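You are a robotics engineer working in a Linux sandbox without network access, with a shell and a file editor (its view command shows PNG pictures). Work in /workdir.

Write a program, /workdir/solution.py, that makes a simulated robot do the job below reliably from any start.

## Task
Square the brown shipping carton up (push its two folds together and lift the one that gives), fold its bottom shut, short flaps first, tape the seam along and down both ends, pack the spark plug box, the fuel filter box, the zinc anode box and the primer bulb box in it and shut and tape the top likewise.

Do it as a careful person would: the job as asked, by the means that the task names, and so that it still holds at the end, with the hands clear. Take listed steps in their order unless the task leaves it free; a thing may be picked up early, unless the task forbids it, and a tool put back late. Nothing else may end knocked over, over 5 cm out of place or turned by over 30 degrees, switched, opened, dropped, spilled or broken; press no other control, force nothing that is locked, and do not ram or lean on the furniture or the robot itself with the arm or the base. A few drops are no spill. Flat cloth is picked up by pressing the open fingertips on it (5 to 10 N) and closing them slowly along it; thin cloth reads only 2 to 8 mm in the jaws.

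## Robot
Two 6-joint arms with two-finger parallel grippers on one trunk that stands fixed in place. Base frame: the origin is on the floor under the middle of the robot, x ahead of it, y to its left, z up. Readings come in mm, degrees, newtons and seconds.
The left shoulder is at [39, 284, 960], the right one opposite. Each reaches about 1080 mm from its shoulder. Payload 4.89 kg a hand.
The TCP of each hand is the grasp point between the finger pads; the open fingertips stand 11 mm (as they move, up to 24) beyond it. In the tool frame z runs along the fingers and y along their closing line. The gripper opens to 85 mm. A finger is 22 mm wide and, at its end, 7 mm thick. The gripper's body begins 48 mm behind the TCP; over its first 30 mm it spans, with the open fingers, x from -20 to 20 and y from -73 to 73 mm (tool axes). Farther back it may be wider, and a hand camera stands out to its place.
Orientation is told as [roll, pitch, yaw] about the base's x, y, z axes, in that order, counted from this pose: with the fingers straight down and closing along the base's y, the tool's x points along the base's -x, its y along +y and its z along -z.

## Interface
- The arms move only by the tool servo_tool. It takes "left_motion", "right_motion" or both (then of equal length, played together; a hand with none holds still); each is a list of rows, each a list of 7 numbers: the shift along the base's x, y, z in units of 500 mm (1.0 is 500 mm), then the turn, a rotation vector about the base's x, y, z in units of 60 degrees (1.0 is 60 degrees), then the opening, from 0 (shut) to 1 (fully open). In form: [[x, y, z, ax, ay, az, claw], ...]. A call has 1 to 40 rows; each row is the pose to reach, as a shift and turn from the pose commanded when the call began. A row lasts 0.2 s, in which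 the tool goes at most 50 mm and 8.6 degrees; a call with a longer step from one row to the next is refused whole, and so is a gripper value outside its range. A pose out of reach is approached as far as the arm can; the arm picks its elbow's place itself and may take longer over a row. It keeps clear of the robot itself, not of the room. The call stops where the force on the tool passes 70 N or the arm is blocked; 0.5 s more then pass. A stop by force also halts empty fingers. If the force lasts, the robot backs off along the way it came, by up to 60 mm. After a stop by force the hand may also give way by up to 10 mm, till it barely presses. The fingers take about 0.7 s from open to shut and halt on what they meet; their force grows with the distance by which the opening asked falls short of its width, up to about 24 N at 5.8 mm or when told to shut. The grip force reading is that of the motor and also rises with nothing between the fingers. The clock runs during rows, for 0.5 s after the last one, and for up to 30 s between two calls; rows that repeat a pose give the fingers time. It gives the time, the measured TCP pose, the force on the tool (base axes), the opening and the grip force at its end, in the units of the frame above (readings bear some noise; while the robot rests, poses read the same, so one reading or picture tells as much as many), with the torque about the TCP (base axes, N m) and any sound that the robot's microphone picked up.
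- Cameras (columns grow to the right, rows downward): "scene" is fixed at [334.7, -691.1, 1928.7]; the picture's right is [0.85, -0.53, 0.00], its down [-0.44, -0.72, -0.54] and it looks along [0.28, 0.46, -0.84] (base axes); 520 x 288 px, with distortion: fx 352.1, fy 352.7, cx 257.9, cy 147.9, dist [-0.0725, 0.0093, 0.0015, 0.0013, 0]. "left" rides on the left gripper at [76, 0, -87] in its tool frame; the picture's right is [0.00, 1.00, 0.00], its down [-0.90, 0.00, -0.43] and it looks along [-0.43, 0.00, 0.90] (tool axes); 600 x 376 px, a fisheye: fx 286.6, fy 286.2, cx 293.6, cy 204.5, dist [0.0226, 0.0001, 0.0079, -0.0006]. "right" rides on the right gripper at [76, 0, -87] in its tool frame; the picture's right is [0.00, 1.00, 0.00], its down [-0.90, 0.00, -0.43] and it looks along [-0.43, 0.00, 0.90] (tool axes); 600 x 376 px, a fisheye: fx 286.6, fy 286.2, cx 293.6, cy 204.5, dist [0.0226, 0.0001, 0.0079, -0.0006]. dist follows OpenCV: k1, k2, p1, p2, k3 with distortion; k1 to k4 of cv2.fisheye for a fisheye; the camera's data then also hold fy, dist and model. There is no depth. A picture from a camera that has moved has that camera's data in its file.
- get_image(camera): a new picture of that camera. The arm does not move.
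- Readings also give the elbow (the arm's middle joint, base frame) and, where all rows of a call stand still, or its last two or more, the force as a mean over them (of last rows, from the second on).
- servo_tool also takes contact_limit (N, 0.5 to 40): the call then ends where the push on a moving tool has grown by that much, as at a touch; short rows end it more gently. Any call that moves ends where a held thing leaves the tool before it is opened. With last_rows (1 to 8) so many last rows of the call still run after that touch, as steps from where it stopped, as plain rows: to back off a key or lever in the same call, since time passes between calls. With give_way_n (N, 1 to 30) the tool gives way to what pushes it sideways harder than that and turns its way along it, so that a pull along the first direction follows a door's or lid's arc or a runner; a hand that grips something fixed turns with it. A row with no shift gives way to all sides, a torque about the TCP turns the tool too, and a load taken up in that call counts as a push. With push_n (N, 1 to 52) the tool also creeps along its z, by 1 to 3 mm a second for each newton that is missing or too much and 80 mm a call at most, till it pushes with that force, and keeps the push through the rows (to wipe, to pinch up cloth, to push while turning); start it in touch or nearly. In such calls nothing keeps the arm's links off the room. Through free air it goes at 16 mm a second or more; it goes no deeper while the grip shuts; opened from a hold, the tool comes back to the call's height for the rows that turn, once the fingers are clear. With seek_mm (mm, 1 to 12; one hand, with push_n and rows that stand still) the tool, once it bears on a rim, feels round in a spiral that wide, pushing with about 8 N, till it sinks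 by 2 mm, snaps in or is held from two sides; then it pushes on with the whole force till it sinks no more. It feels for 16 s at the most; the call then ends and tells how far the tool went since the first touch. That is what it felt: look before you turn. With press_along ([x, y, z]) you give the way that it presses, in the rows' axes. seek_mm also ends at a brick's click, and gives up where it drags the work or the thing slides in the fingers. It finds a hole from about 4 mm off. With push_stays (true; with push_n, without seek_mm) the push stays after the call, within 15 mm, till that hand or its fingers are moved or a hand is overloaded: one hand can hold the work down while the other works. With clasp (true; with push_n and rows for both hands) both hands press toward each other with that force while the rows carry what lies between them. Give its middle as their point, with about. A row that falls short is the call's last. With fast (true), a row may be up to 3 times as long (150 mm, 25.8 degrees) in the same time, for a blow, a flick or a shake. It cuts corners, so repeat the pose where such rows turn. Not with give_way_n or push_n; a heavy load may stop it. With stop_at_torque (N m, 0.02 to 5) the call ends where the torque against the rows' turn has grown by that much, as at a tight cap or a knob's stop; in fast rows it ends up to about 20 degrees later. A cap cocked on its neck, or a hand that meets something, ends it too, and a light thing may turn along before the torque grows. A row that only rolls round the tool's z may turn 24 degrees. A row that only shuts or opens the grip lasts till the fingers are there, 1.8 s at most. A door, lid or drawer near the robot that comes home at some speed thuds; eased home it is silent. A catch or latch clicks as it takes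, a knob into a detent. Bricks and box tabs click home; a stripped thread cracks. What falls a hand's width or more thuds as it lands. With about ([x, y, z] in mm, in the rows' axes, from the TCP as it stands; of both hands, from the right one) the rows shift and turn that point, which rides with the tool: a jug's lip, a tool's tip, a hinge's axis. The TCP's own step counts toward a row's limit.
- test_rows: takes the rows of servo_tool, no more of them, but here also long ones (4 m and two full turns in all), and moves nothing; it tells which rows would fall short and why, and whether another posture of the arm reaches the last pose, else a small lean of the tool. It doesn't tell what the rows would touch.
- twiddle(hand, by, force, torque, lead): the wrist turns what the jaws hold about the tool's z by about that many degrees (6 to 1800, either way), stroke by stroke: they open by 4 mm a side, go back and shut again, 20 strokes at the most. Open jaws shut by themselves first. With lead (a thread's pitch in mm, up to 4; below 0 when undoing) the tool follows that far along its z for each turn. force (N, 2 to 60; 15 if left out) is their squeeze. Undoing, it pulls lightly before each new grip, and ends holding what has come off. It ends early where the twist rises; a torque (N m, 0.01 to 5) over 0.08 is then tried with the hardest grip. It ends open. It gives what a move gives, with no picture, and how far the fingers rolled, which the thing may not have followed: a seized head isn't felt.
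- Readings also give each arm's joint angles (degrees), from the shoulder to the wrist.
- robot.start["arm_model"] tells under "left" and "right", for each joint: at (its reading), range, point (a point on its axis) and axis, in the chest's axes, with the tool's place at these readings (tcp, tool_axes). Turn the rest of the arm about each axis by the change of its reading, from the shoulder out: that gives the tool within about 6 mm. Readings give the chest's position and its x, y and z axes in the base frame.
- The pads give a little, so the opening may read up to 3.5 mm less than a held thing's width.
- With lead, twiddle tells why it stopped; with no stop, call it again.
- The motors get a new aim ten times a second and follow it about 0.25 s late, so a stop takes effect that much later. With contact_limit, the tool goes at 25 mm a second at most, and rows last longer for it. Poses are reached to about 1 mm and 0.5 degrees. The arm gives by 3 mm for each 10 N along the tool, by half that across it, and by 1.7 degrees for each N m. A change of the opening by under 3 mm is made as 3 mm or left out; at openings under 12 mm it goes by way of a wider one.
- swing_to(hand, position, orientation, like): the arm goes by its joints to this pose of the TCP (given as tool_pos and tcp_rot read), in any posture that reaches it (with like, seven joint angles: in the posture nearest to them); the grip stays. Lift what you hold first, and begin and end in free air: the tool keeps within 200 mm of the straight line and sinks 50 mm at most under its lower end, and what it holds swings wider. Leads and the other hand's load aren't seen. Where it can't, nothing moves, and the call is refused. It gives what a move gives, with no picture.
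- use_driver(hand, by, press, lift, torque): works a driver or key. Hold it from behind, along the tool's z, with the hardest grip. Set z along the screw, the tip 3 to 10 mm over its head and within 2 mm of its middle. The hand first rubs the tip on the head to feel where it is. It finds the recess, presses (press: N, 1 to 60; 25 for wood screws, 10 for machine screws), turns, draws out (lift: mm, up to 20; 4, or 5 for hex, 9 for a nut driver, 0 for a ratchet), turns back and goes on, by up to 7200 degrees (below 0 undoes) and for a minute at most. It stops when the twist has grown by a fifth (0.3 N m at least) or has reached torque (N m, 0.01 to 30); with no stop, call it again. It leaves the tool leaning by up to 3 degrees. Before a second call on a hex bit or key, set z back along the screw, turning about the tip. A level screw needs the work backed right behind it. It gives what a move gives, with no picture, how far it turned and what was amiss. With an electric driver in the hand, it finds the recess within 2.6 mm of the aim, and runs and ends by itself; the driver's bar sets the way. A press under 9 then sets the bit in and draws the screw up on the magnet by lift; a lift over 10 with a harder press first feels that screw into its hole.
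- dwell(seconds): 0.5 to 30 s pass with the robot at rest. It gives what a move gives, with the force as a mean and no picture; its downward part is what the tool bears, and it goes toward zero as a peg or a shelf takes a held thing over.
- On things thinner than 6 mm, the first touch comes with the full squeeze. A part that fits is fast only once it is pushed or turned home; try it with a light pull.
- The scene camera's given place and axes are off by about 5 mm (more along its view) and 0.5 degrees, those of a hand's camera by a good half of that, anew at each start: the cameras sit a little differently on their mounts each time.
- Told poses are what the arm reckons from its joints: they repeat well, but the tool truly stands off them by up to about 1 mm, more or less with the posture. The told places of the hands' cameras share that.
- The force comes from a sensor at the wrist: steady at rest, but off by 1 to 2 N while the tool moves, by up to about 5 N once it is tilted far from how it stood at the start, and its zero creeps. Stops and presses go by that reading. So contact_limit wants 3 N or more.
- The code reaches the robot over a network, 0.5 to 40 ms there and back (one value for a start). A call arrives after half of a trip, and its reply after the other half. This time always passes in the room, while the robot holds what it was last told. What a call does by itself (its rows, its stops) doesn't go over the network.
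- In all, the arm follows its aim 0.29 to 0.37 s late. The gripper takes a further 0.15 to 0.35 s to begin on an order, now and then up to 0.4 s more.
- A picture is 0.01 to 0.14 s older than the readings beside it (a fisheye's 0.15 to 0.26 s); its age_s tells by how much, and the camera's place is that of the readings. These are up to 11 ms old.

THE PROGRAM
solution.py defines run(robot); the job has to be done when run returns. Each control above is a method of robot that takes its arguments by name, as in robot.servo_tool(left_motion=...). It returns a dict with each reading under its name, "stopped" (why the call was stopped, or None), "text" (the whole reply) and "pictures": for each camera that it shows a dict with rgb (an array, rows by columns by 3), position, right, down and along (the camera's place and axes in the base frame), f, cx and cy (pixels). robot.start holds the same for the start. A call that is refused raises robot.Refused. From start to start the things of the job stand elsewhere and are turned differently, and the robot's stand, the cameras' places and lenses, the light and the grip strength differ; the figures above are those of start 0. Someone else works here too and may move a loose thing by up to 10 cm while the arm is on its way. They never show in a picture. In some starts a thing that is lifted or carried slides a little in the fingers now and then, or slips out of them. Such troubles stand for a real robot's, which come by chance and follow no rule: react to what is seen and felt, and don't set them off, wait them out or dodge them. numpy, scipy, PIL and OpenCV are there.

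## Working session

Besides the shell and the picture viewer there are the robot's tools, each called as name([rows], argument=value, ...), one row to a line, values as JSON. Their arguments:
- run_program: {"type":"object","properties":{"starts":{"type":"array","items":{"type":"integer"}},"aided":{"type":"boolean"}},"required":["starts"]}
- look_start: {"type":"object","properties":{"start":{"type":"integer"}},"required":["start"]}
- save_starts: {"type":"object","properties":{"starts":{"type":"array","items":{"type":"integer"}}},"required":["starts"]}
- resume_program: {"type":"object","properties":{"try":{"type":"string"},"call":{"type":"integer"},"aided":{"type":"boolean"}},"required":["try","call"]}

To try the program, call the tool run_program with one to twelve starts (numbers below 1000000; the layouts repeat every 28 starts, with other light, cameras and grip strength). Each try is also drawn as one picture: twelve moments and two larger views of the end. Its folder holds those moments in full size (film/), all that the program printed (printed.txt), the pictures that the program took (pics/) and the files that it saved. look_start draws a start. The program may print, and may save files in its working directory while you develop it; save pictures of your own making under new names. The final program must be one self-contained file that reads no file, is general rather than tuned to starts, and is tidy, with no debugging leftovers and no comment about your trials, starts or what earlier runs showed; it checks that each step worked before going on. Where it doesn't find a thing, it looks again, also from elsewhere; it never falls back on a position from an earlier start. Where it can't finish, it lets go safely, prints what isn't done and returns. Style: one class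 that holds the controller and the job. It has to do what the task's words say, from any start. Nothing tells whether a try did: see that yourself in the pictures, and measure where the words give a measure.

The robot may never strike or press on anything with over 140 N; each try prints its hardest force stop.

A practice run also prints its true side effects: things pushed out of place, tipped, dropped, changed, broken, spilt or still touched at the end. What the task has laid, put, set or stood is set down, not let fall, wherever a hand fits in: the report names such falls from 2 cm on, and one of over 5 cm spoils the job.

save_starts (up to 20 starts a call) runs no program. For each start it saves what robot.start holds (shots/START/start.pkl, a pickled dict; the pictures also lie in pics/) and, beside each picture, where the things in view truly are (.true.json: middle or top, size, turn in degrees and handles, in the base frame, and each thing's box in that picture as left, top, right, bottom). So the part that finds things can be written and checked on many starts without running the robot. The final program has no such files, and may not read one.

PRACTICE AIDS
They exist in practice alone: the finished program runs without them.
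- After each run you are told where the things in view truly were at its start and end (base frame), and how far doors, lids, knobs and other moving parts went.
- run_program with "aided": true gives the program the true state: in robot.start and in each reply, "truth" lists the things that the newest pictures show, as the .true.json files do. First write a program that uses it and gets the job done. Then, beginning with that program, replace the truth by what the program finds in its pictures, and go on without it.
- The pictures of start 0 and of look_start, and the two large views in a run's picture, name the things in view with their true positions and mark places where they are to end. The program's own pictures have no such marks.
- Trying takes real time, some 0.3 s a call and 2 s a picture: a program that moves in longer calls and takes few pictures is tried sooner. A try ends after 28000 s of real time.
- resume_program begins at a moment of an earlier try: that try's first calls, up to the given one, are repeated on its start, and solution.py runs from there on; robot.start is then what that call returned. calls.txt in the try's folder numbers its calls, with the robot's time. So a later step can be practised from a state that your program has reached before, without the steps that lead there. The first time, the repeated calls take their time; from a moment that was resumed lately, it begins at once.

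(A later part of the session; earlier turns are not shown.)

run_program(starts=[7007,7010,7011,7012,7014,7015,7022,7025,7026,7027,7037,7065], aided=false)

```text
start 7007: the program ran to its end; ended at 895 s after 366 calls; force stops 0; side effects: none; picture: runs/074_start7007/film.png
truly, at the start (base frame, mm): brown shipping carton middle [775.0, -195.0, 742.0], turned -90.0 degrees; spark plug box middle [712.0, 152.0, 754.0], turned -5.0 degrees; brown shipping carton inside top [730.0, -195.0, 818.0], turned -90.0 degrees; fuel filter box middle [946.0, 28.0, 760.0], turned -82.0 degrees; zinc anode box middle [862.0, 147.0, 755.0], turned -146.0 degrees; primer bulb box middle [820.0, -14.0, 761.0], turned -118.0 degrees; brown shipping carton back bottom flap middle [686.0, -345.0, 751.0], turned to 0.0 degrees (shut 90.0, open 0.0); brown shipping carton back wall middle [775.0, -345.0, 751.0], turned to 178.0 degrees (shut 90.0, open 0.0); brown shipping carton front bottom flap middle [686.0, -195.0, 742.0], turned to 0.0 degrees (shut 90.0, open 0.0); brown shipping carton left bottom flap middle [690.0, -160.0, 748.0], turned to 0.0 degrees (shut 90.0, open 0.0); brown shipping carton left wall middle [775.0, -160.0, 748.0], turned to 2.0 degrees (shut 90.0, open 0.0); brown shipping carton back top flap middle [864.0, -345.0, 751.0], turned to 0.0 degrees (shut 90.0, open 0.0); brown shipping carton front top flap middle [864.0, -195.0, 742.0], turned to 0.0 degrees (shut 90.0, open 0.0); brown shipping carton left top flap middle [860.0, -160.0, 748.0], turned to 0.0 degrees (shut 90.0, open 0.0); red tape gun middle [794.0, -606.0, 769.0], turned 10.0 degrees
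truly, at the end (base frame, mm): brown shipping carton middle [780.0, -61.0, 792.0], turned -45.0 degrees; brown shipping carton back top flap middle [699.0, -144.0, 843.0], turned to 90.0 degrees (shut 90.0, open 0.0); brown shipping carton right top flap middle [778.0, -168.0, 839.0], turned to 89.8 degrees (shut 90.0, open 0.0)
truly, parts that move: brown shipping carton back bottom flap turns from 90 (shut) to 0 (open) degrees: 0 at the start, -0.2 to 90.3 on the way, 90 at the end; brown shipping carton back wall turns from 90 (shut) to 0 (open) degrees: 178 at the start, 45 to 178 on the way, 90.5 at the end; brown shipping carton front bottom flap turns from 90 (shut) to 0 (open) degrees: 0 at the start, 0 to 90.3 on the way, 90 at the end; brown shipping carton left bottom flap turns from 90 (shut) to 0 (open) degrees: 0 at the start, 0 to 92.9 on the way, 89.7 at the end; brown shipping carton left wall turns from 90 (shut) to 0 (open) degrees: 2 at the start, 2 to 135 on the way, 89.5 at the end; brown shipping carton back top flap turns from 90 (shut) to 0 (open) degrees: 0 at the start, -1.6 to 90.3 on the way, 90 at the end; brown shipping carton front top flap turns from 90 (shut) to 0 (open) degrees: 0 at the start, -0.2 to 90.3 on the way, 90.1 at the end; brown shipping carton left top flap turns from 90 (shut) to 0 (open) degrees: 0 at the start, 0 to 90.9 on the way, 89.8 at the end
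The carton is packed and taped.

start 7010: the program ran to its end; ended at 829 s after 341 calls; force stops 0; side effects: none; picture: runs/074_start7010/film.png
truly, at the start (base frame, mm): brown shipping carton middle [849.0, -72.0, 742.0], turned -120.0 degrees; spark plug box middle [669.0, 348.0, 754.0], turned 60.0 degrees; brown shipping carton inside top [811.0, -50.0, 818.0], turned -120.0 degrees; fuel filter box middle [749.0, 105.0, 760.0], turned -161.0 degrees; zinc anode box middle [732.0, 202.0, 755.0], turned 119.0 degrees; primer bulb box middle [904.0, 153.0, 761.0], turned -60.0 degrees; brown shipping carton right bottom flap middle [682.0, -189.0, 744.0], turned to -0.0 degrees (shut 90.0, open 0.0); brown shipping carton back bottom flap middle [697.0, -157.0, 751.0], turned to 0.0 degrees (shut 90.0, open 0.0); brown shipping carton back wall middle [773.0, -202.0, 751.0], turned to 178.0 degrees (shut 90.0, open 0.0); brown shipping carton back top flap middle [850.0, -247.0, 751.0], turned to 0.0 degrees (shut 90.0, open 0.0); brown shipping carton front bottom flap middle [772.0, -28.0, 742.0], turned to 0.0 degrees (shut 90.0, open 0.0); brown shipping carton left bottom flap middle [793.0, 1.0, 748.0], turned to 0.0 degrees (shut 90.0, open 0.0); brown shipping carton left wall middle [867.0, -42.0, 748.0], turned to 2.0 degrees (shut 90.0, open 0.0); brown shipping carton front top flap middle [926.0, -117.0, 742.0], turned to 0.0 degrees (shut 90.0, open 0.0); brown shipping carton left top flap middle [940.0, -85.0, 748.0], turned to 0.0 degrees (shut 90.0, open 0.0)
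truly, at the end (base frame, mm): brown shipping carton middle [779.0, -60.0, 792.0], turned -45.0 degrees; brown shipping carton back top flap middle [698.0, -143.0, 843.0], turned to 89.8 degrees (shut 90.0, open 0.0); brown shipping carton right top flap middle [776.0, -168.0, 839.0], turned to 89.7 degrees (shut 90.0, open 0.0)
truly, parts that move: brown shipping carton right bottom flap turns from 90 (shut) to 0 (open) degrees: -0 at the start, -0 to 93.5 on the way, 89.7 at the end; brown shipping carton back bottom flap turns from 90 (shut) to 0 (open) degrees: 0 at the start, -0.1 to 90.3 on the way, 90 at the end; brown shipping carton back wall turns from 90 (shut) to 0 (open) degrees: 178 at the start, 45 to 178 on the way, 90.8 at the end; brown shipping carton back top flap turns from 90 (shut) to 0 (open) degrees: 0 at the start, -1.5 to 90.1 on the way, 89.8 at the end; brown shipping carton front bottom flap turns from 90 (shut) to 0 (open) degrees: 0 at the start, -0.1 to 90.3 on the way, 90 at the end; brown shipping carton left bottom flap turns from 90 (shut) to 0 (open) degrees: 0 at the start, 0 to 93.4 on the way, 89.7 at the end; brown shipping carton left wall turns from 90 (shut) to 0 (open) degrees: 2 at the start, 2 to 135 on the way, 89.2 at the end; brown shipping carton front top flap turns from 90 (shut) to 0 (open) degrees: 0 at the start, -0.1 to 90.3 on the way, 90 at the end
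The carton is packed and taped.

start 7011: the program ran to its end; ended at 895 s after 385 calls; force stops 0; side effects: none; picture: runs/074_start7011/film.png
truly, at the start (base frame, mm): spark plug box middle [794.0, 121.0, 754.0], turned 87.0 degrees; brown shipping carton inside top [780.0, -45.0, 818.0], turned -90.0 degrees; fuel filter box middle [978.0, 171.0, 760.0], turned -100.0 degrees; zinc anode box middle [868.0, 328.0, 755.0], turned -104.0 degrees; primer bulb box middle [730.0, 368.0, 761.0], turned -177.0 degrees; brown shipping carton back bottom flap middle [736.0, -195.0, 751.0], turned to 0.0 degrees (shut 90.0, open 0.0); brown shipping carton front bottom flap middle [736.0, -45.0, 742.0], turned to 0.0 degrees (shut 90.0, open 0.0); brown shipping carton back wall middle [825.0, -195.0, 751.0], turned to 178.0 degrees (shut 90.0, open 0.0); brown shipping carton left bottom flap middle [740.0, -10.0, 748.0], turned to 0.0 degrees (shut 90.0, open 0.0); brown shipping carton left wall middle [825.0, -10.0, 748.0], turned to 2.0 degrees (shut 90.0, open 0.0); brown shipping carton back top flap middle [914.0, -195.0, 751.0], turned to 0.0 degrees (shut 90.0, open 0.0)
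truly, at the end (base frame, mm): brown shipping carton middle [779.0, -60.0, 792.0], turned -46.0 degrees; brown shipping carton back top flap middle [698.0, -143.0, 843.0], turned to 89.7 degrees (shut 90.0, open 0.0); brown shipping carton right top flap middle [776.0, -168.0, 839.0], turned to 89.7 degrees (shut 90.0, open 0.0)
truly, parts that move: brown shipping carton back bottom flap turns from 90 (shut) to 0 (open) degrees: 0 at the start, -0.1 to 90.3 on the way, 90 at the end; brown shipping carton front bottom flap turns from 90 (shut) to 0 (open) degrees: 0 at the start, 0 to 90 on the way, 90 at the end; brown shipping carton back wall turns from 90 (shut) to 0 (open) degrees: 178 at the start, 45 to 178 on the way, 91.1 at the end; brown shipping carton left bottom flap turns from 90 (shut) to 0 (open) degrees: 0 at the start, 0 to 93.2 on the way, 89.7 at the end; brown shipping carton left wall turns from 90 (shut) to 0 (open) degrees: 2 at the start, 2 to 135 on the way, 88.9 at the end; brown shipping carton back top flap turns from 90 (shut) to 0 (open) degrees: 0 at the start, -1.2 to 90.1 on the way, 89.7 at the end; brown shipping carton left top flap turns from 90 (shut) to 0 (open) degrees: 0 at the start, 0 to 91.9 on the way, 89.7 at the end; brown shipping carton front top flap turns from 90 (shut) to 0 (open) degrees: 0 at the start, -0.1 to 90.3 on the way, 89.9 at the end
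Trouble while trying to pack the fuel filter box: stopped in row 11 (left hand): the held thing left the tool; the commanded pose is now the measured one
Trouble while trying to shut and tape the top: stopped in row 6 (right hand): the held thing left the tool; the commanded pose is now the measured one
The carton is packed and taped.

start 7012: the program ran to its end; ended at 900 s after 382 calls; force stops 0; side effects: none; picture: runs/074_start7012/film.png
truly, at the start (base frame, mm): spark plug box middle [721.0, 15.0, 754.0], turned 172.0 degrees; brown shipping carton inside top [807.0, -174.0, 818.0], turned -85.0 degrees; fuel filter box middle [833.0, 143.0, 760.0], turned -58.0 degrees; zinc anode box middle [829.0, 1.0, 755.0], turned -101.0 degrees; primer bulb box middle [995.0, 80.0, 761.0], turned 158.0 degrees; brown shipping carton back bottom flap middle [777.0, -328.0, 751.0], turned to 0.0 degrees (shut 90.0, open 0.0); brown shipping carton right bottom flap middle [785.0, -362.0, 744.0], turned to -0.0 degrees (shut 90.0, open 0.0); brown shipping carton front bottom flap middle [763.0, -178.0, 742.0], turned to 0.0 degrees (shut 90.0, open 0.0); brown shipping carton left bottom flap middle [764.0, -143.0, 748.0], turned to 0.0 degrees (shut 90.0, open 0.0); brown shipping carton back wall middle [866.0, -319.0, 751.0], turned to 178.0 degrees (shut 90.0, open 0.0); brown shipping carton left wall middle [848.0, -135.0, 748.0], turned to 2.0 degrees (shut 90.0, open 0.0)
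truly, at the end (base frame, mm): brown shipping carton middle [779.0, -60.0, 792.0], turned -46.0 degrees; brown shipping carton back top flap middle [697.0, -142.0, 843.0], turned to 89.7 degrees (shut 90.0, open 0.0); brown shipping carton right top flap middle [775.0, -167.0, 839.0], turned to 89.7 degrees (shut 90.0, open 0.0)
truly, parts that move: brown shipping carton back bottom flap turns from 90 (shut) to 0 (open) degrees: 0 at the start, -0.5 to 90.3 on the way, 90 at the end; brown shipping carton right bottom flap turns from 90 (shut) to 0 (open) degrees: -0 at the start, -0 to 94.2 on the way, 89.7 at the end; brown shipping carton front bottom flap turns from 90 (shut) to 0 (open) degrees: 0 at the start, -0.1 to 90.2 on the way, 90 at the end; brown shipping carton left bottom flap turns from 90 (shut) to 0 (open) degrees: 0 at the start, 0 to 93.6 on the way, 89.7 at the end; brown shipping carton back wall turns from 90 (shut) to 0 (open) degrees: 178 at the start, 45 to 178 on the way, 90.9 at the end; brown shipping carton left wall turns from 90 (shut) to 0 (open) degrees: 2 at the start, 2 to 135 on the way, 89.1 at the end; brown shipping carton left top flap turns from 90 (shut) to 0 (open) degrees: 0 at the start, 0 to 90 on the way, 89.7 at the end; brown shipping carton front top flap turns from 90 (shut) to 0 (open) degrees: 0 at the start, -0.1 to 90.3 on the way, 90 at the end
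The carton is packed and taped.

start 7014: the program ran to its end; ended at 840 s after 357 calls; force stops 0; side effects: none; picture: runs/074_start7014/film.png
truly, at the start (base frame, mm): brown shipping carton middle [747.0, -220.0, 742.0], turned -80.0 degrees; spark plug box middle [707.0, -7.0, 754.0], turned 90.0 degrees; brown shipping carton inside top [703.0, -228.0, 818.0], turned -80.0 degrees; fuel filter box middle [879.0, 154.0, 760.0], turned 121.0 degrees; zinc anode box middle [739.0, 198.0, 755.0], turned -43.0 degrees; primer bulb box middle [869.0, 12.0, 761.0], turned 12.0 degrees; brown shipping carton back bottom flap middle [686.0, -383.0, 751.0], turned to 0.0 degrees (shut 90.0, open 0.0); brown shipping carton front bottom flap middle [660.0, -236.0, 742.0], turned to 0.0 degrees (shut 90.0, open 0.0); brown shipping carton left bottom flap middle [657.0, -200.0, 748.0], turned to 0.0 degrees (shut 90.0, open 0.0); brown shipping carton back wall middle [774.0, -367.0, 751.0], turned to 178.0 degrees (shut 90.0, open 0.0); brown shipping carton left wall middle [741.0, -185.0, 748.0], turned to 2.0 degrees (shut 90.0, open 0.0); brown shipping carton back top flap middle [861.0, -352.0, 751.0], turned to 0.0 degrees (shut 90.0, open 0.0); brown shipping carton front top flap middle [835.0, -204.0, 742.0], turned to 0.0 degrees (shut 90.0, open 0.0); brown shipping carton left top flap middle [824.0, -170.0, 748.0], turned to 0.0 degrees (shut 90.0, open 0.0)
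truly, at the end (base frame, mm): brown shipping carton middle [779.0, -60.0, 792.0], turned -46.0 degrees; brown shipping carton back top flap middle [698.0, -143.0, 843.0], turned to 89.8 degrees (shut 90.0, open 0.0); brown shipping carton right top flap middle [776.0, -168.0, 839.0], turned to 89.7 degrees (shut 90.0, open 0.0)
truly, parts that move: brown shipping carton back bottom flap turns from 90 (shut) to 0 (open) degrees: 0 at the start, 0 to 90.3 on the way, 90 at the end; brown shipping carton front bottom flap turns from 90 (shut) to 0 (open) degrees: 0 at the start, 0 to 90.3 on the way, 90 at the end; brown shipping carton left bottom flap turns from 90 (shut) to 0 (open) degrees: 0 at the start, 0 to 93 on the way, 89.7 at the end; brown shipping carton back wall turns from 90 (shut) to 0 (open) degrees: 178 at the start, 45 to 178 on the way, 90.9 at the end; brown shipping carton left wall turns from 90 (shut) to 0 (open) degrees: 2 at the start, 2 to 135 on the way, 89.1 at the end; brown shipping carton back top flap turns from 90 (shut) to 0 (open) degrees: 0 at the start, -2.4 to 90.1 on the way, 89.8 at the end; brown shipping carton front top flap turns from 90 (shut) to 0 (open) degrees: 0 at the start, -0.2 to 90.3 on the way, 90 at the end; brown shipping carton left top flap turns from 90 (shut) to 0 (open) degrees: 0 at the start, 0 to 90.7 on the way, 89.7 at the end
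The carton is packed and taped.

start 7015: the program ran to its end; ended at 931 s after 404 calls; force stops 0; side effects: none; picture: runs/074_start7015/film.png
truly, at the start (base frame, mm): spark plug box middle [670.0, 137.0, 754.0], turned -101.0 degrees; brown shipping carton inside top [780.0, -95.0, 818.0], turned -90.0 degrees; fuel filter box middle [805.0, 282.0, 760.0], turned 24.0 degrees; zinc anode box middle [763.0, 166.0, 755.0], turned 162.0 degrees; primer bulb box middle [932.0, 124.0, 761.0], turned -7.0 degrees; brown shipping carton back bottom flap middle [736.0, -245.0, 751.0], turned to 0.0 degrees (shut 90.0, open 0.0); brown shipping carton back wall middle [825.0, -245.0, 751.0], turned to 178.0 degrees (shut 90.0, open 0.0); brown shipping carton front bottom flap middle [736.0, -95.0, 742.0], turned to 0.0 degrees (shut 90.0, open 0.0); red tape gun middle [844.0, -506.0, 769.0], turned 10.0 degrees; brown shipping carton back top flap middle [914.0, -245.0, 751.0], turned to 0.0 degrees (shut 90.0, open 0.0); brown shipping carton left bottom flap middle [740.0, -60.0, 748.0], turned to 0.0 degrees (shut 90.0, open 0.0); brown shipping carton left wall middle [825.0, -60.0, 748.0], turned to 2.0 degrees (shut 90.0, open 0.0); brown shipping carton front top flap middle [914.0, -95.0, 742.0], turned to 0.0 degrees (shut 90.0, open 0.0); brown shipping carton left top flap middle [910.0, -60.0, 748.0], turned to 0.0 degrees (shut 90.0, open 0.0)
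truly, at the end (base frame, mm): brown shipping carton middle [779.0, -61.0, 792.0], turned -46.0 degrees; brown shipping carton back top flap middle [697.0, -142.0, 843.0], turned to 89.7 degrees (shut 90.0, open 0.0); brown shipping carton right top flap middle [776.0, -168.0, 839.0], turned to 89.7 degrees (shut 90.0, open 0.0)
truly, parts that move: brown shipping carton back bottom flap turns from 90 (shut) to 0 (open) degrees: 0 at the start, -0.1 to 90.3 on the way, 90 at the end; brown shipping carton back wall turns from 90 (shut) to 0 (open) degrees: 178 at the start, 45 to 178 on the way, 90.6 at the end; brown shipping carton front bottom flap turns from 90 (shut) to 0 (open) degrees: 0 at the start, 0 to 90.2 on the way, 90 at the end; brown shipping carton back top flap turns from 90 (shut) to 0 (open) degrees: 0 at the start, -1.3 to 90.1 on the way, 89.7 at the end; brown shipping carton left bottom flap turns from 90 (shut) to 0 (open) degrees: 0 at the start, 0 to 92.7 on the way, 89.7 at the end; brown shipping carton left wall turns from 90 (shut) to 0 (open) degrees: 2 at the start, 2 to 135 on the way, 89.4 at the end; brown shipping carton front top flap turns from 90 (shut) to 0 (open) degrees: 0 at the start, -0.2 to 90.3 on the way, 90 at the end; brown shipping carton left top flap turns from 90 (shut) to 0 (open) degrees: 0 at the start, 0 to 92.2 on the way, 89.7 at the end
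Trouble while trying to make room for the carton: there is nothing firm under the fingers
Trouble while trying to pack the zinc anode box: stopped in row 5 (left hand): the held thing left the tool; the commanded pose is now the measured one
The carton is packed and taped.

start 7022: the program ran to its end; ended at 835 s after 347 calls; force stops 0; side effects: none; picture: runs/074_start7022/film.png
truly, at the start (base frame, mm): brown shipping carton middle [805.0, -94.0, 742.0], turned -95.0 degrees; spark plug box middle [802.0, 308.0, 754.0], turned 88.0 degrees; brown shipping carton inside top [761.0, -91.0, 818.0], turned -95.0 degrees; fuel filter box middle [708.0, 361.0, 760.0], turned -26.0 degrees; zinc anode box middle [765.0, 120.0, 755.0], turned -111.0 degrees; primer bulb box middle [974.0, 269.0, 761.0], turned -61.0 degrees; brown shipping carton back bottom flap middle [705.0, -236.0, 751.0], turned to 0.0 degrees (shut 90.0, open 0.0); brown shipping carton right bottom flap middle [706.0, -272.0, 744.0], turned to -0.0 degrees (shut 90.0, open 0.0); brown shipping carton front bottom flap middle [717.0, -87.0, 742.0], turned to 0.0 degrees (shut 90.0, open 0.0); brown shipping carton left bottom flap middle [724.0, -52.0, 748.0], turned to 0.0 degrees (shut 90.0, open 0.0); brown shipping carton back wall middle [793.0, -244.0, 751.0], turned to 178.0 degrees (shut 90.0, open 0.0); brown shipping carton right wall middle [790.0, -279.0, 744.0], turned to 2.0 degrees (shut 90.0, open 0.0); brown shipping carton left wall middle [808.0, -59.0, 748.0], turned to 2.0 degrees (shut 90.0, open 0.0); brown shipping carton back top flap middle [882.0, -251.0, 751.0], turned to 0.0 degrees (shut 90.0, open 0.0); brown shipping carton front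 top flap middle [894.0, -101.0, 742.0], turned to 0.0 degrees (shut 90.0, open 0.0); brown shipping carton left top flap middle [893.0, -66.0, 748.0], turned to 0.0 degrees (shut 90.0, open 0.0)
truly, at the end (base frame, mm): brown shipping carton middle [779.0, -61.0, 792.0], turned -46.0 degrees; brown shipping carton back top flap middle [698.0, -143.0, 843.0], turned to 89.7 degrees (shut 90.0, open 0.0); brown shipping carton right top flap middle [776.0, -168.0, 839.0], turned to 89.7 degrees (shut 90.0, open 0.0)
truly, parts that move: brown shipping carton back bottom flap turns from 90 (shut) to 0 (open) degrees: 0 at the start, -0.3 to 90.3 on the way, 90 at the end; brown shipping carton right bottom flap turns from 90 (shut) to 0 (open) degrees: -0 at the start, -0.1 to 93.3 on the way, 89.7 at the end; brown shipping carton front bottom flap turns from 90 (shut) to 0 (open) degrees: 0 at the start, 0 to 90.2 on the way, 90 at the end; brown shipping carton left bottom flap turns from 90 (shut) to 0 (open) degrees: 0 at the start, 0 to 93 on the way, 89.7 at the end; brown shipping carton back wall turns from 90 (shut) to 0 (open) degrees: 178 at the start, 45 to 178 on the way, 90.9 at the end; brown shipping carton right wall turns from 90 (shut) to 0 (open) degrees: 2 at the start, 2 to 135 on the way, 89.1 at the end; brown shipping carton left wall turns from 90 (shut) to 0 (open) degrees: 2 at the start, 2 to 135 on the way, 89.1 at the end; brown shipping carton back top flap turns from 90 (shut) to 0 (open) degrees: 0 at the start, -1.5 to 90.1 on the way, 89.7 at the end
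The carton is packed and taped.

start 7025: the program ran to its end; ended at 857 s after 354 calls; force stops 0; side effects: none; picture: runs/074_start7025/film.png
truly, at the start (base frame, mm): brown shipping carton middle [835.0, -171.0, 742.0], turned -90.0 degrees; spark plug box middle [660.0, 153.0, 754.0], turned -46.0 degrees; brown shipping carton inside top [790.0, -171.0, 818.0], turned -90.0 degrees; fuel filter box middle [775.0, 189.0, 760.0], turned -118.0 degrees; zinc anode box middle [912.0, 170.0, 755.0], turned 11.0 degrees; primer bulb box middle [813.0, 44.0, 761.0], turned -135.0 degrees; brown shipping carton back bottom flap middle [746.0, -321.0, 751.0], turned to 0.0 degrees (shut 90.0, open 0.0); red tape gun middle [788.0, -511.0, 769.0], turned 30.0 degrees; brown shipping carton back wall middle [835.0, -321.0, 751.0], turned to 178.0 degrees (shut 90.0, open 0.0); brown shipping carton front bottom flap middle [746.0, -171.0, 742.0], turned to 0.0 degrees (shut 90.0, open 0.0); brown shipping carton left bottom flap middle [750.0, -136.0, 748.0], turned to 0.0 degrees (shut 90.0, open 0.0); brown shipping carton back top flap middle [924.0, -320.0, 751.0], turned to 0.0 degrees (shut 90.0, open 0.0); brown shipping carton left wall middle [835.0, -136.0, 748.0], turned to 2.0 degrees (shut 90.0, open 0.0)
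truly, at the end (base frame, mm): brown shipping carton middle [778.0, -60.0, 792.0], turned -45.0 degrees; brown shipping carton back top flap middle [697.0, -143.0, 843.0], turned to 89.8 degrees (shut 90.0, open 0.0); brown shipping carton right top flap middle [776.0, -167.0, 839.0], turned to 89.7 degrees (shut 90.0, open 0.0)
truly, parts that move: brown shipping carton back bottom flap turns from 90 (shut) to 0 (open) degrees: 0 at the start, -0.2 to 90.3 on the way, 90 at the end; brown shipping carton back wall turns from 90 (shut) to 0 (open) degrees: 178 at the start, 45 to 178 on the way, 90.5 at the end; brown shipping carton front bottom flap turns from 90 (shut) to 0 (open) degrees: 0 at the start, -0.1 to 90.3 on the way, 90 at the end; brown shipping carton left bottom flap turns from 90 (shut) to 0 (open) degrees: 0 at the start, 0 to 93.4 on the way, 89.7 at the end; brown shipping carton back top flap turns from 90 (shut) to 0 (open) degrees: 0 at the start, -1.7 to 90.1 on the way, 89.8 at the end; brown shipping carton left wall turns from 90 (shut) to 0 (open) degrees: 2 at the start, 2 to 135 on the way, 89.5 at the end; brown shipping carton left top flap turns from 90 (shut) to 0 (open) degrees: 0 at the start, 0 to 92.4 on the way, 89.7 at the end; brown shipping carton front top flap turns from 90 (shut) to 0 (open) degrees: 0 at the start, 0 to 90.3 on the way, 90 at the end
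The carton is packed and taped.

start 7026: the program ran to its end; ended at 1012 s after 448 calls; force stops 0; side effects: kit tape gun on the floor; picture: runs/074_start7026/film.png
truly, at the start (base frame, mm): brown shipping carton middle [692.0, -170.0, 742.0], turned -91.0 degrees; spark plug box middle [671.0, 160.0, 754.0], turned -105.0 degrees; brown shipping carton inside top [648.0, -169.0, 818.0], turned -91.0 degrees; fuel filter box middle [839.0, 160.0, 760.0], turned -105.0 degrees; zinc anode box middle [722.0, 7.0, 755.0], turned 132.0 degrees; primer bulb box middle [963.0, 30.0, 761.0], turned 67.0 degrees; brown shipping carton back bottom flap middle [601.0, -318.0, 751.0], turned to 0.0 degrees (shut 90.0, open 0.0); brown shipping carton back wall middle [690.0, -320.0, 751.0], turned to 178.0 degrees (shut 90.0, open 0.0); brown shipping carton front bottom flap middle [604.0, -168.0, 742.0], turned to 0.0 degrees (shut 90.0, open 0.0); brown shipping carton left bottom flap middle [608.0, -133.0, 748.0], turned to 0.0 degrees (shut 90.0, open 0.0); brown shipping carton left wall middle [693.0, -135.0, 748.0], turned to 2.0 degrees (shut 90.0, open 0.0); brown shipping carton back top flap middle [778.0, -321.0, 751.0], turned to 0.0 degrees (shut 90.0, open 0.0); brown shipping carton front top flap middle [781.0, -172.0, 742.0], turned to 0.0 degrees (shut 90.0, open 0.0); brown shipping carton left top flap middle [778.0, -136.0, 748.0], turned to 0.0 degrees (shut 90.0, open 0.0)
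truly, at the end (base frame, mm): brown shipping carton middle [782.0, -62.0, 792.0], turned -44.0 degrees; zinc anode box middle [764.0, -154.0, 802.0], turned 135.0 degrees; brown shipping carton back top flap middle [702.0, -145.0, 843.0], turned to 89.9 degrees (shut 90.0, open 0.0); brown shipping carton right top flap middle [781.0, -169.0, 839.0], turned to 89.9 degrees (shut 90.0, open 0.0)
truly, parts that move: brown shipping carton back bottom flap turns from 90 (shut) to 0 (open) degrees: 0 at the start, -0.2 to 90.3 on the way, 90 at the end; brown shipping carton back wall turns from 90 (shut) to 0 (open) degrees: 178 at the start, 45 to 178 on the way, 90.4 at the end; brown shipping carton front bottom flap turns from 90 (shut) to 0 (open) degrees: 0 at the start, 0 to 90.3 on the way, 90 at the end; brown shipping carton left bottom flap turns from 90 (shut) to 0 (open) degrees: 0 at the start, 0 to 92.8 on the way, 89.7 at the end; brown shipping carton left wall turns from 90 (shut) to 0 (open) degrees: 2 at the start, 2 to 135 on the way, 89.6 at the end; brown shipping carton back top flap turns from 90 (shut) to 0 (open) degrees: 0 at the start, -1.7 to 90.1 on the way, 89.9 at the end; brown shipping carton front top flap turns from 90 (shut) to 0 (open) degrees: 0 at the start, -0.1 to 90.3 on the way, 90.2 at the end; brown shipping carton left top flap turns from 90 (shut) to 0 (open) degrees: 0 at the start, 0 to 91.3 on the way, 89.9 at the end
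Trouble while trying to pack the zinc anode box: stopped in row 6 (left hand): the held thing left the tool; the commanded pose is now the measured one
Trouble while trying to shut and tape the top: a hand can't get there
Trouble while trying to free the right hand: a hand can't get there
Trouble while trying to free the right hand: a hand can't get there
Trouble while trying to free the right hand: a hand can't get there
Trouble while trying to shut and tape the top: the tape gun is not to be seen
Trouble while trying to free the right hand: stopped in row 30 (right hand): the arm was blocked (forearm on something outside); the commanded pose is now the measured one
Trouble while trying to shut and tape the top: the tape gun is not to be seen
Trouble while trying to shut and tape the top: the tape gun is not to be seen
Not done: shut and tape the top, clear the hands

start 7027: the program ran to its end; ended at 876 s after 372 calls; force stops 0; side effects: none; picture: runs/074_start7027/film.png
truly, at the start (base frame, mm): brown shipping carton middle [769.0, -63.0, 742.0], turned -73.0 degrees; spark plug box middle [697.0, 230.0, 754.0], turned -149.0 degrees; brown shipping carton inside top [726.0, -76.0, 818.0], turned -73.0 degrees; fuel filter box middle [719.0, 121.0, 760.0], turned 162.0 degrees; zinc anode box middle [997.0, 259.0, 755.0], turned 134.0 degrees; primer bulb box middle [841.0, 196.0, 761.0], turned 23.0 degrees; brown shipping carton back bottom flap middle [727.0, -232.0, 751.0], turned to 0.0 degrees (shut 90.0, open 0.0); brown shipping carton back wall middle [812.0, -206.0, 751.0], turned to 178.0 degrees (shut 90.0, open 0.0); brown shipping carton front bottom flap middle [684.0, -89.0, 742.0], turned to 0.0 degrees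 (shut 90.0, open 0.0); brown shipping carton back top flap middle [897.0, -181.0, 751.0], turned to 0.0 degrees (shut 90.0, open 0.0); brown shipping carton left bottom flap middle [677.0, -54.0, 748.0], turned to 0.0 degrees (shut 90.0, open 0.0); red tape gun middle [922.0, -457.0, 769.0], turned 5.0 degrees; brown shipping carton left wall middle [759.0, -29.0, 748.0], turned to 2.0 degrees (shut 90.0, open 0.0)
truly, at the end (base frame, mm): brown shipping carton middle [779.0, -60.0, 792.0], turned -46.0 degrees; brown shipping carton back top flap middle [698.0, -142.0, 843.0], turned to 89.7 degrees (shut 90.0, open 0.0); brown shipping carton right top flap middle [776.0, -167.0, 839.0], turned to 89.7 degrees (shut 90.0, open 0.0)
truly, parts that move: brown shipping carton back bottom flap turns from 90 (shut) to 0 (open) degrees: 0 at the start, -0.3 to 90.3 on the way, 90 at the end; brown shipping carton back wall turns from 90 (shut) to 0 (open) degrees: 178 at the start, 45 to 178 on the way, 91 at the end; brown shipping carton front bottom flap turns from 90 (shut) to 0 (open) degrees: 0 at the start, 0 to 90.3 on the way, 90 at the end; brown shipping carton back top flap turns from 90 (shut) to 0 (open) degrees: 0 at the start, -1.4 to 90.1 on the way, 89.7 at the end; brown shipping carton left bottom flap turns from 90 (shut) to 0 (open) degrees: 0 at the start, 0 to 93.3 on the way, 89.7 at the end; brown shipping carton left wall turns from 90 (shut) to 0 (open) degrees: 2 at the start, 2 to 135 on the way, 89 at the end; brown shipping carton left top flap turns from 90 (shut) to 0 (open) degrees: 0 at the start, 0 to 92.3 on the way, 89.7 at the end; brown shipping carton front top flap turns from 90 (shut) to 0 (open) degrees: 0 at the start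, -0.2 to 90.3 on the way, 90 at the end
The carton is packed and taped.

start 7037: the program ran to its end; ended at 968 s after 409 calls; force stops 0; side effects: none; picture: runs/074_start7037/film.png
truly, at the start (base frame, mm): brown shipping carton middle [883.0, -220.0, 742.0], turned -79.0 degrees; spark plug box middle [797.0, -5.0, 754.0], turned -101.0 degrees; brown shipping carton inside top [839.0, -229.0, 818.0], turned -79.0 degrees; fuel filter box middle [828.0, 83.0, 760.0], turned -179.0 degrees; zinc anode box middle [914.0, 2.0, 755.0], turned -65.0 degrees; primer bulb box middle [1014.0, 162.0, 761.0], turned 103.0 degrees; brown shipping carton front bottom flap middle [796.0, -237.0, 742.0], turned to 0.0 degrees (shut 90.0, open 0.0); brown shipping carton left bottom flap middle [793.0, -202.0, 748.0], turned to 0.0 degrees (shut 90.0, open 0.0); brown shipping carton back bottom flap middle [824.0, -384.0, 751.0], turned to 0.0 degrees (shut 90.0, open 0.0)
truly, at the end (base frame, mm): brown shipping carton middle [856.0, -56.0, 792.0], turned -46.0 degrees
truly, parts that move: brown shipping carton front bottom flap turns from 90 (shut) to 0 (open) degrees: 0 at the start, -0.1 to 90.3 on the way, 90 at the end; brown shipping carton left bottom flap turns from 90 (shut) to 0 (open) degrees: 0 at the start, 0 to 93.5 on the way, 89.7 at the end; brown shipping carton back bottom flap turns from 90 (shut) to 0 (open) degrees: 0 at the start, -0.5 to 90.3 on the way, 90 at the end; brown shipping carton left wall turns from 90 (shut) to 0 (open) degrees: 2 at the start, 2 to 135 on the way, 88.7 at the end; brown shipping carton left top flap turns from 90 (shut) to 0 (open) degrees: 0 at the start, 0 to 90 on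 the way, 89.8 at the end; brown shipping carton front top flap turns from 90 (shut) to 0 (open) degrees: 0 at the start, 0 to 90.3 on the way, 90.1 at the end; brown shipping carton back wall turns from 90 (shut) to 0 (open) degrees: 178 at the start, 45 to 178 on the way, 91.3 at the end; brown shipping carton back top flap turns from 90 (shut) to 0 (open) degrees: 0 at the start, -1.7 to 90.3 on the way, 90 at the end
The carton is packed and taped.

start 7065: the program ran to its end; ended at 1100 s after 458 calls; force stops 0; side effects: none; picture: runs/074_start7065/film.png
truly, at the start (base frame, mm): spark plug box middle [797.0, -6.0, 754.0], turned -101.0 degrees; brown shipping carton inside top [839.0, -229.0, 818.0], turned -79.0 degrees; fuel filter box middle [828.0, 83.0, 760.0], turned -179.0 degrees; zinc anode box middle [914.0, 1.0, 755.0], turned -65.0 degrees; primer bulb box middle [1014.0, 161.0, 761.0], turned 103.0 degrees; brown shipping carton left bottom flap middle [793.0, -202.0, 748.0], turned to 0.0 degrees (shut 90.0, open 0.0); brown shipping carton front bottom flap middle [796.0, -237.0, 742.0], turned to 0.0 degrees (shut 90.0, open 0.0)
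truly, at the end (base frame, mm): brown shipping carton middle [858.0, -60.0, 792.0], turned -45.0 degrees
truly, parts that move: brown shipping carton left bottom flap turns from 90 (shut) to 0 (open) degrees: 0 at the start, 0 to 92.5 on the way, 89.7 at the end; brown shipping carton front bottom flap turns from 90 (shut) to 0 (open) degrees: 0 at the start, -0.1 to 90.3 on the way, 90 at the end; brown shipping carton left wall turns from 90 (shut) to 0 (open) degrees: 2 at the start, 2 to 135 on the way, 89.2 at the end; brown shipping carton left top flap turns from 90 (shut) to 0 (open) degrees: 0 at the start, 0 to 91.9 on the way, 89.8 at the end; brown shipping carton front top flap turns from 90 (shut) to 0 (open) degrees: 0 at the start, -0.3 to 90.3 on the way, 90.1 at the end; brown shipping carton back wall turns from 90 (shut) to 0 (open) degrees: 178 at the start, 45 to 178 on the way, 90.8 at the end; brown shipping carton back bottom flap turns from 90 (shut) to 0 (open) degrees: 0 at the start, -0.1 to 90.3 on the way, 90 at the end; brown shipping carton back top flap turns from 90 (shut) to 0 (open) degrees: 0 at the start, -0.7 to 90.3 on the way, 90 at the end
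Trouble while trying to pack the zinc anode box: the zinc anode box meets something on its way in
Trouble while trying to pack the zinc anode box: the zinc anode box meets something on its way in
The carton is packed and taped.
```

View /workdir/runs/074_start7026/film.png

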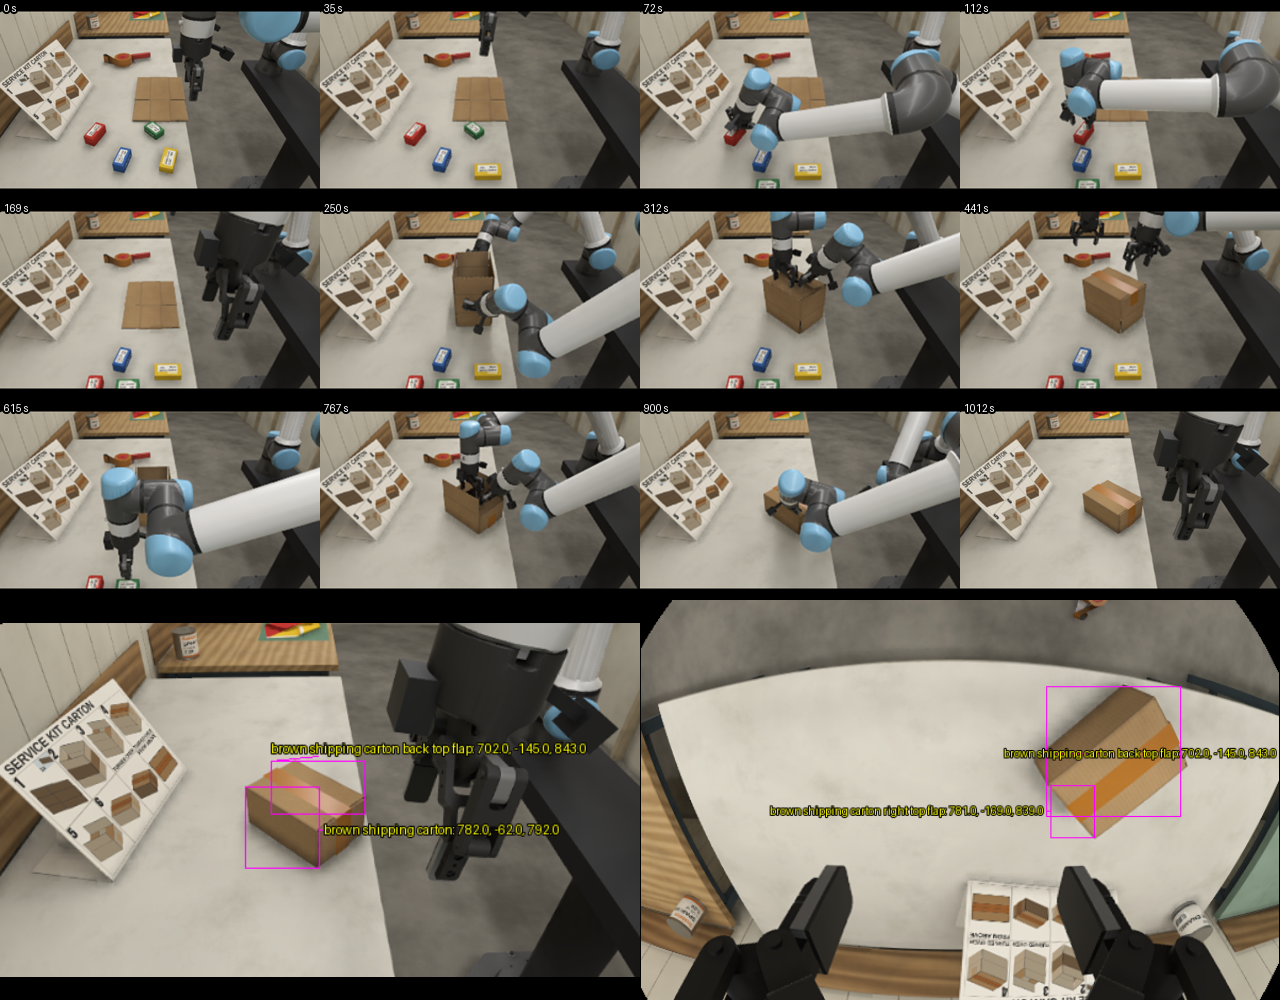

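```bash
cd /workdir; awk 'NR>=325 {printf "%s:%s%s ",$1,$2,substr($4,1,1)}' runs/074_start7026/calls.txt; echo; ls runs/074_start7026/pics | grep png | tail -32 | tr '\n' ' '
```

```text
325:790.5s 326:791.6s 327:792.7s 328:793.8s 329:796.5s 330:801.4s 331:803.1s 332:804.8s 333:805.9s 334:807.0s 335:810.1s 336:810.1g 337:816.2s 338:816.2g 339:817.4s 340:820.1s 341:822.2s 342:823.7s 343:831.2s 344:834.3s 345:836.4s 346:838.5s 347:840.4s 348:842.6s 349:842.6g 350:843.8s 351:845.9s 352:847.2s 353:849.9s 354:852.6s 355:853.9s 356:855.1s 357:856.4s 358:856.4g 359:859.0s 360:859.0g 361:861.5s 362:861.5g 363:864.3s 364:865.6s 365:869.7s 366:871.2s 367:872.3s 368:873.4s 369:874.5s 370:876.8s 371:879.0s 372:880.3s 373:883.5s 374:884.8s 375:886.1s 376:888.8s 377:890.1s 378:891.4s 379:892.7s 380:894.0s 381:895.3s 382:896.5s 383:897.8s 384:900.3s 385:901.6s 386:902.9s 387:904.2s 388:905.5s 389:907.5s 390:908.7s 391:909.6s 392:910.5s 393:911.4s 394:914.3s 395:916.2s 396:921.7s 397:927.3s 398:927.4g 399:929.3s 400:929.3g 401:931.7s 402:931.7g 403:933.7s 404:933.7g 405:935.8s 406:935.8g 407:937.8s 408:940.7s 409:947.0s 410:949.3s 411:956.5s 412:958.3s 413:964.8s 414:966.1s 415:968.0s 416:969.5s 417:972.2s 418:972.2g 419:974.2s 420:974.2g 421:976.6s 422:976.6g 423:978.5s 424:978.5g 425:980.5s 426:980.5g 427:981.9s 428:983.8s 429:986.3s 430:987.6s 431:989.5s 432:991.0s 433:993.7s 434:993.7g 435:995.6s 436:995.6g 437:998.0s 438:998.0g 439:1000.0s 440:1000.0g 441:1002.0s 442:1002.0g 443:1003.3s 444:1005.2s 445:1007.7s 446:1009.0s 447:1010.9s 448:1012.4s 
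279_left.png 292_right.png 296_left.png 303_left.png 305_left.png 317_right.png 320_left.png 333_right.png 336_left.png 349_right.png 357_right.png 387_right.png 389_right.png 400_left.png 410_left.png 412_left.png 414_left.png 451_right.png 453_right.png 455_right.png 457_right.png 459_right.png 472_right.png 474_right.png 476_right.png 478_right.png 480_right.png 488_right.png 490_right.png 492_right.png 495_right.png 497_right.png 
```

```bash
cd /workdir && cat > probe.py <<'E'
def run(robot):
    o = robot.start
    print(o.get('text','').replace('\n',' | ')[:1100])
    seen = {}
    for c in ('left','right','scene'):
        t = robot.get_image(camera=c)['truth']; t = t['things'] if isinstance(t, dict) else t
        seen.update({x['name']: x for x in t})
    print([(n, x.get('centre'), x.get('yaw'), x.get('tilt')) for n, x in seen.items() if 'gun' in n])
E
cp probe.py solution.py; for r in 074_start7025 074_start7022; do tail -32 runs/$r/calls.txt | awk '{printf "%s:%.1f%s ",$1,$2-p,substr($4,1,1); p=$2}'; echo; done; awk 'NR>=366 && NR<=398 {printf "%s:%.1f%s ",$1,$2-p,substr($4,1,1); p=$2}' runs/074_start7026/calls.txt
```

```text
323:782.4g 324:2.8s 325:4.1s 326:1.5s 327:1.1s 328:1.1s 329:2.3s 330:1.3s 331:2.3s 332:2.3s 333:2.7s 334:1.2s 335:1.3s 336:2.5s 337:1.3s 338:1.3s 339:1.3s 340:1.3s 341:2.1s 342:4.7s 343:3.1s 344:6.4s 345:1.9s 346:5.4s 347:0.9s 348:1.7s 349:1.3s 350:8.7s 351:1.5s 352:0.0g 353:0.2g 354:5.0s 
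316:759.8s 317:1.2s 318:4.1s 319:1.5s 320:1.1s 321:1.1s 322:2.2s 323:2.3s 324:2.3s 325:2.6s 326:1.3s 327:1.3s 328:1.3s 329:2.5s 330:1.2s 331:1.3s 332:1.3s 333:1.3s 334:2.0s 335:4.7s 336:3.2s 337:8.0s 338:2.0s 339:5.5s 340:0.9s 341:1.9s 342:1.3s 343:8.7s 344:2.2s 345:0.0g 346:0.2g 347:5.0s 
366:871.2s 367:1.1s 368:1.1s 369:1.1s 370:2.3s 371:2.2s 372:1.3s 373:3.2s 374:1.3s 375:1.3s 376:2.7s 377:1.3s 378:1.3s 379:1.3s 380:1.3s 381:1.3s 382:1.2s 383:1.3s 384:2.5s 385:1.3s 386:1.3s 387:1.3s 388:1.3s 389:2.0s 390:1.2s 391:0.9s 392:0.9s 393:0.9s 394:2.9s 395:1.9s 396:5.5s 397:5.6s 398:0.1g 
```

resume_program(try="074_start7026", call=389, aided=true)

```text
start 7026: the program ran to its end; ended at 908 s after 3 calls; force stops 0; side effects: kit carton front top is still touched; kit tape gun is still touched; picture: runs/075_start7026/film.png
truly, at the start (base frame, mm): brown shipping carton middle [692.0, -170.0, 742.0], turned -91.0 degrees; spark plug box middle [671.0, 160.0, 754.0], turned -105.0 degrees; brown shipping carton inside top [648.0, -169.0, 818.0], turned -91.0 degrees; fuel filter box middle [839.0, 160.0, 760.0], turned -105.0 degrees; zinc anode box middle [722.0, 7.0, 755.0], turned 132.0 degrees; primer bulb box middle [963.0, 30.0, 761.0], turned 67.0 degrees; brown shipping carton back bottom flap middle [601.0, -318.0, 751.0], turned to 0.0 degrees (shut 90.0, open 0.0); brown shipping carton back wall middle [690.0, -320.0, 751.0], turned to 178.0 degrees (shut 90.0, open 0.0); brown shipping carton front bottom flap middle [604.0, -168.0, 742.0], turned to 0.0 degrees (shut 90.0, open 0.0); brown shipping carton left bottom flap middle [608.0, -133.0, 748.0], turned to 0.0 degrees (shut 90.0, open 0.0); brown shipping carton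 left wall middle [693.0, -135.0, 748.0], turned to 2.0 degrees (shut 90.0, open 0.0); brown shipping carton back top flap middle [778.0, -321.0, 751.0], turned to 0.0 degrees (shut 90.0, open 0.0); brown shipping carton front top flap middle [781.0, -172.0, 742.0], turned to 0.0 degrees (shut 90.0, open 0.0); brown shipping carton left top flap middle [778.0, -136.0, 748.0], turned to 0.0 degrees (shut 90.0, open 0.0)
truly, at the end (base frame, mm): brown shipping carton middle [780.0, -59.0, 792.0], turned -45.0 degrees; brown shipping carton front top flap middle [753.0, -86.0, 843.0], turned to 90.2 degrees (shut 90.0, open 0.0); brown shipping carton left top flap middle [674.0, -61.0, 839.0], turned to 89.9 degrees (shut 90.0, open 0.0); red tape gun middle [593.0, 33.0, 912.0], turned -50.0 degrees; brown shipping carton left wall middle [647.0, -34.0, 792.0], turned to 89.6 degrees (shut 90.0, open 0.0); brown shipping carton back top flap middle [698.0, -141.0, 843.0], turned to 89.9 degrees (shut 90.0, open 0.0); brown shipping carton front bottom flap middle [753.0, -86.0, 742.0], turned to 90.0 degrees (shut 90.0, open 0.0); brown shipping carton back wall middle [671.0, -168.0, 793.0], turned to 90.4 degrees (shut 90.0, open 0.0)
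truly, parts that move: brown shipping carton back bottom flap turns from 90 (shut) to 0 (open) degrees: 0 at the start, -0.2 to 90.3 on the way, 90 at the end; brown shipping carton back wall turns from 90 (shut) to 0 (open) degrees: 178 at the start, 45 to 178 on the way, 90.4 at the end; brown shipping carton front bottom flap turns from 90 (shut) to 0 (open) degrees: 0 at the start, 0 to 90.3 on the way, 90 at the end; brown shipping carton left bottom flap turns from 90 (shut) to 0 (open) degrees: 0 at the start, 0 to 92.8 on the way, 89.7 at the end; brown shipping carton left wall turns from 90 (shut) to 0 (open) degrees: 2 at the start, 2 to 135 on the way, 89.6 at the end; brown shipping carton back top flap turns from 90 (shut) to 0 (open) degrees: 0 at the start, -1.7 to 90.1 on the way, 89.9 at the end; brown shipping carton front top flap turns from 90 (shut) to 0 (open) degrees: 0 at the start, -0.1 to 90.3 on the way, 90.2 at the end; brown shipping carton left top flap turns from 90 (shut) to 0 (open) degrees: 0 at the start, 0 to 91.3 on the way, 89.9 at the end
time: 907.5 | left_tool_pos: [739.3, -31.3, 867.0] | left_tcp_rot: [35.3, -21.1, -149.7] | left_ft_force: [-2.4, -0.2, 15.4] | left_moment: [0.03, -0.2, 0.08] | left_grip_width: 0.0 | left_gripper_force: 34.0 | left_joint angles: [13.2, 45.8, 0.0, 79.9, 139.3, 51.6, -125.0] | left_elbow: [355.0, 343.9, 1256.0] | right_tool_pos: [539.0, 72.8, 954.1] | right_tcp_rot: [-48.2, -18.3, 64.2] | right_ft_force: [-0.8, -1.0, -2.3] | right_moment: [0.39, 0.36, 0.2] | right_grip_width: 22.0 | right_gripper_force: 42.3 | right_joint angles: [47.9, 31.2, 0.0, 102.5, 166.6, 131.1, -20.7] | right_elbow: [202.1, -252.0, 1324.0] | right joints allow a turn about the tool's z of: [190.0, -150.0] | chest position: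 [-0.1, 0.0, 959.9] | chest axes: [[1.0, 0.0, 0.0003], [0.0, 1.0, 0.0], [-0.0003, 0.0, 1.0]]
[('red tape gun', [593.0, 33.0, 912.0], -50.0, 88)]
```

```bash
cd /workdir && cat > solution.py <<'E'
import re
def run(robot):
    def short(t): return re.sub(r'(left|right)_(ft_force|moment|grip_width|gripper_force|tcp_rot|elbow)[^\n]*\n|chest[^\n]*\n?', '', t).replace('\n',' | ')[:620]
    for name,d in (('up',(0,0,1)),('down',(0,0,-1)),('-y',(0,-1,0)),('-x',(-1,0,0)),('+x',(1,0,0))):
        rows=[[*[c*k*20/500 for c in d],0,0,0,0] for k in range(1,5)]
        print(name, short(robot.test_rows(right_motion=rows)['text']))
    o=robot.servo_tool(right_motion=[[-3.5*k/2500,3.5*k/2500,k*19/500,0,0,0,0] for k in range(1,6)])
    print(o['stopped'], short(o['text']))
E
```

```text
(no output)
```

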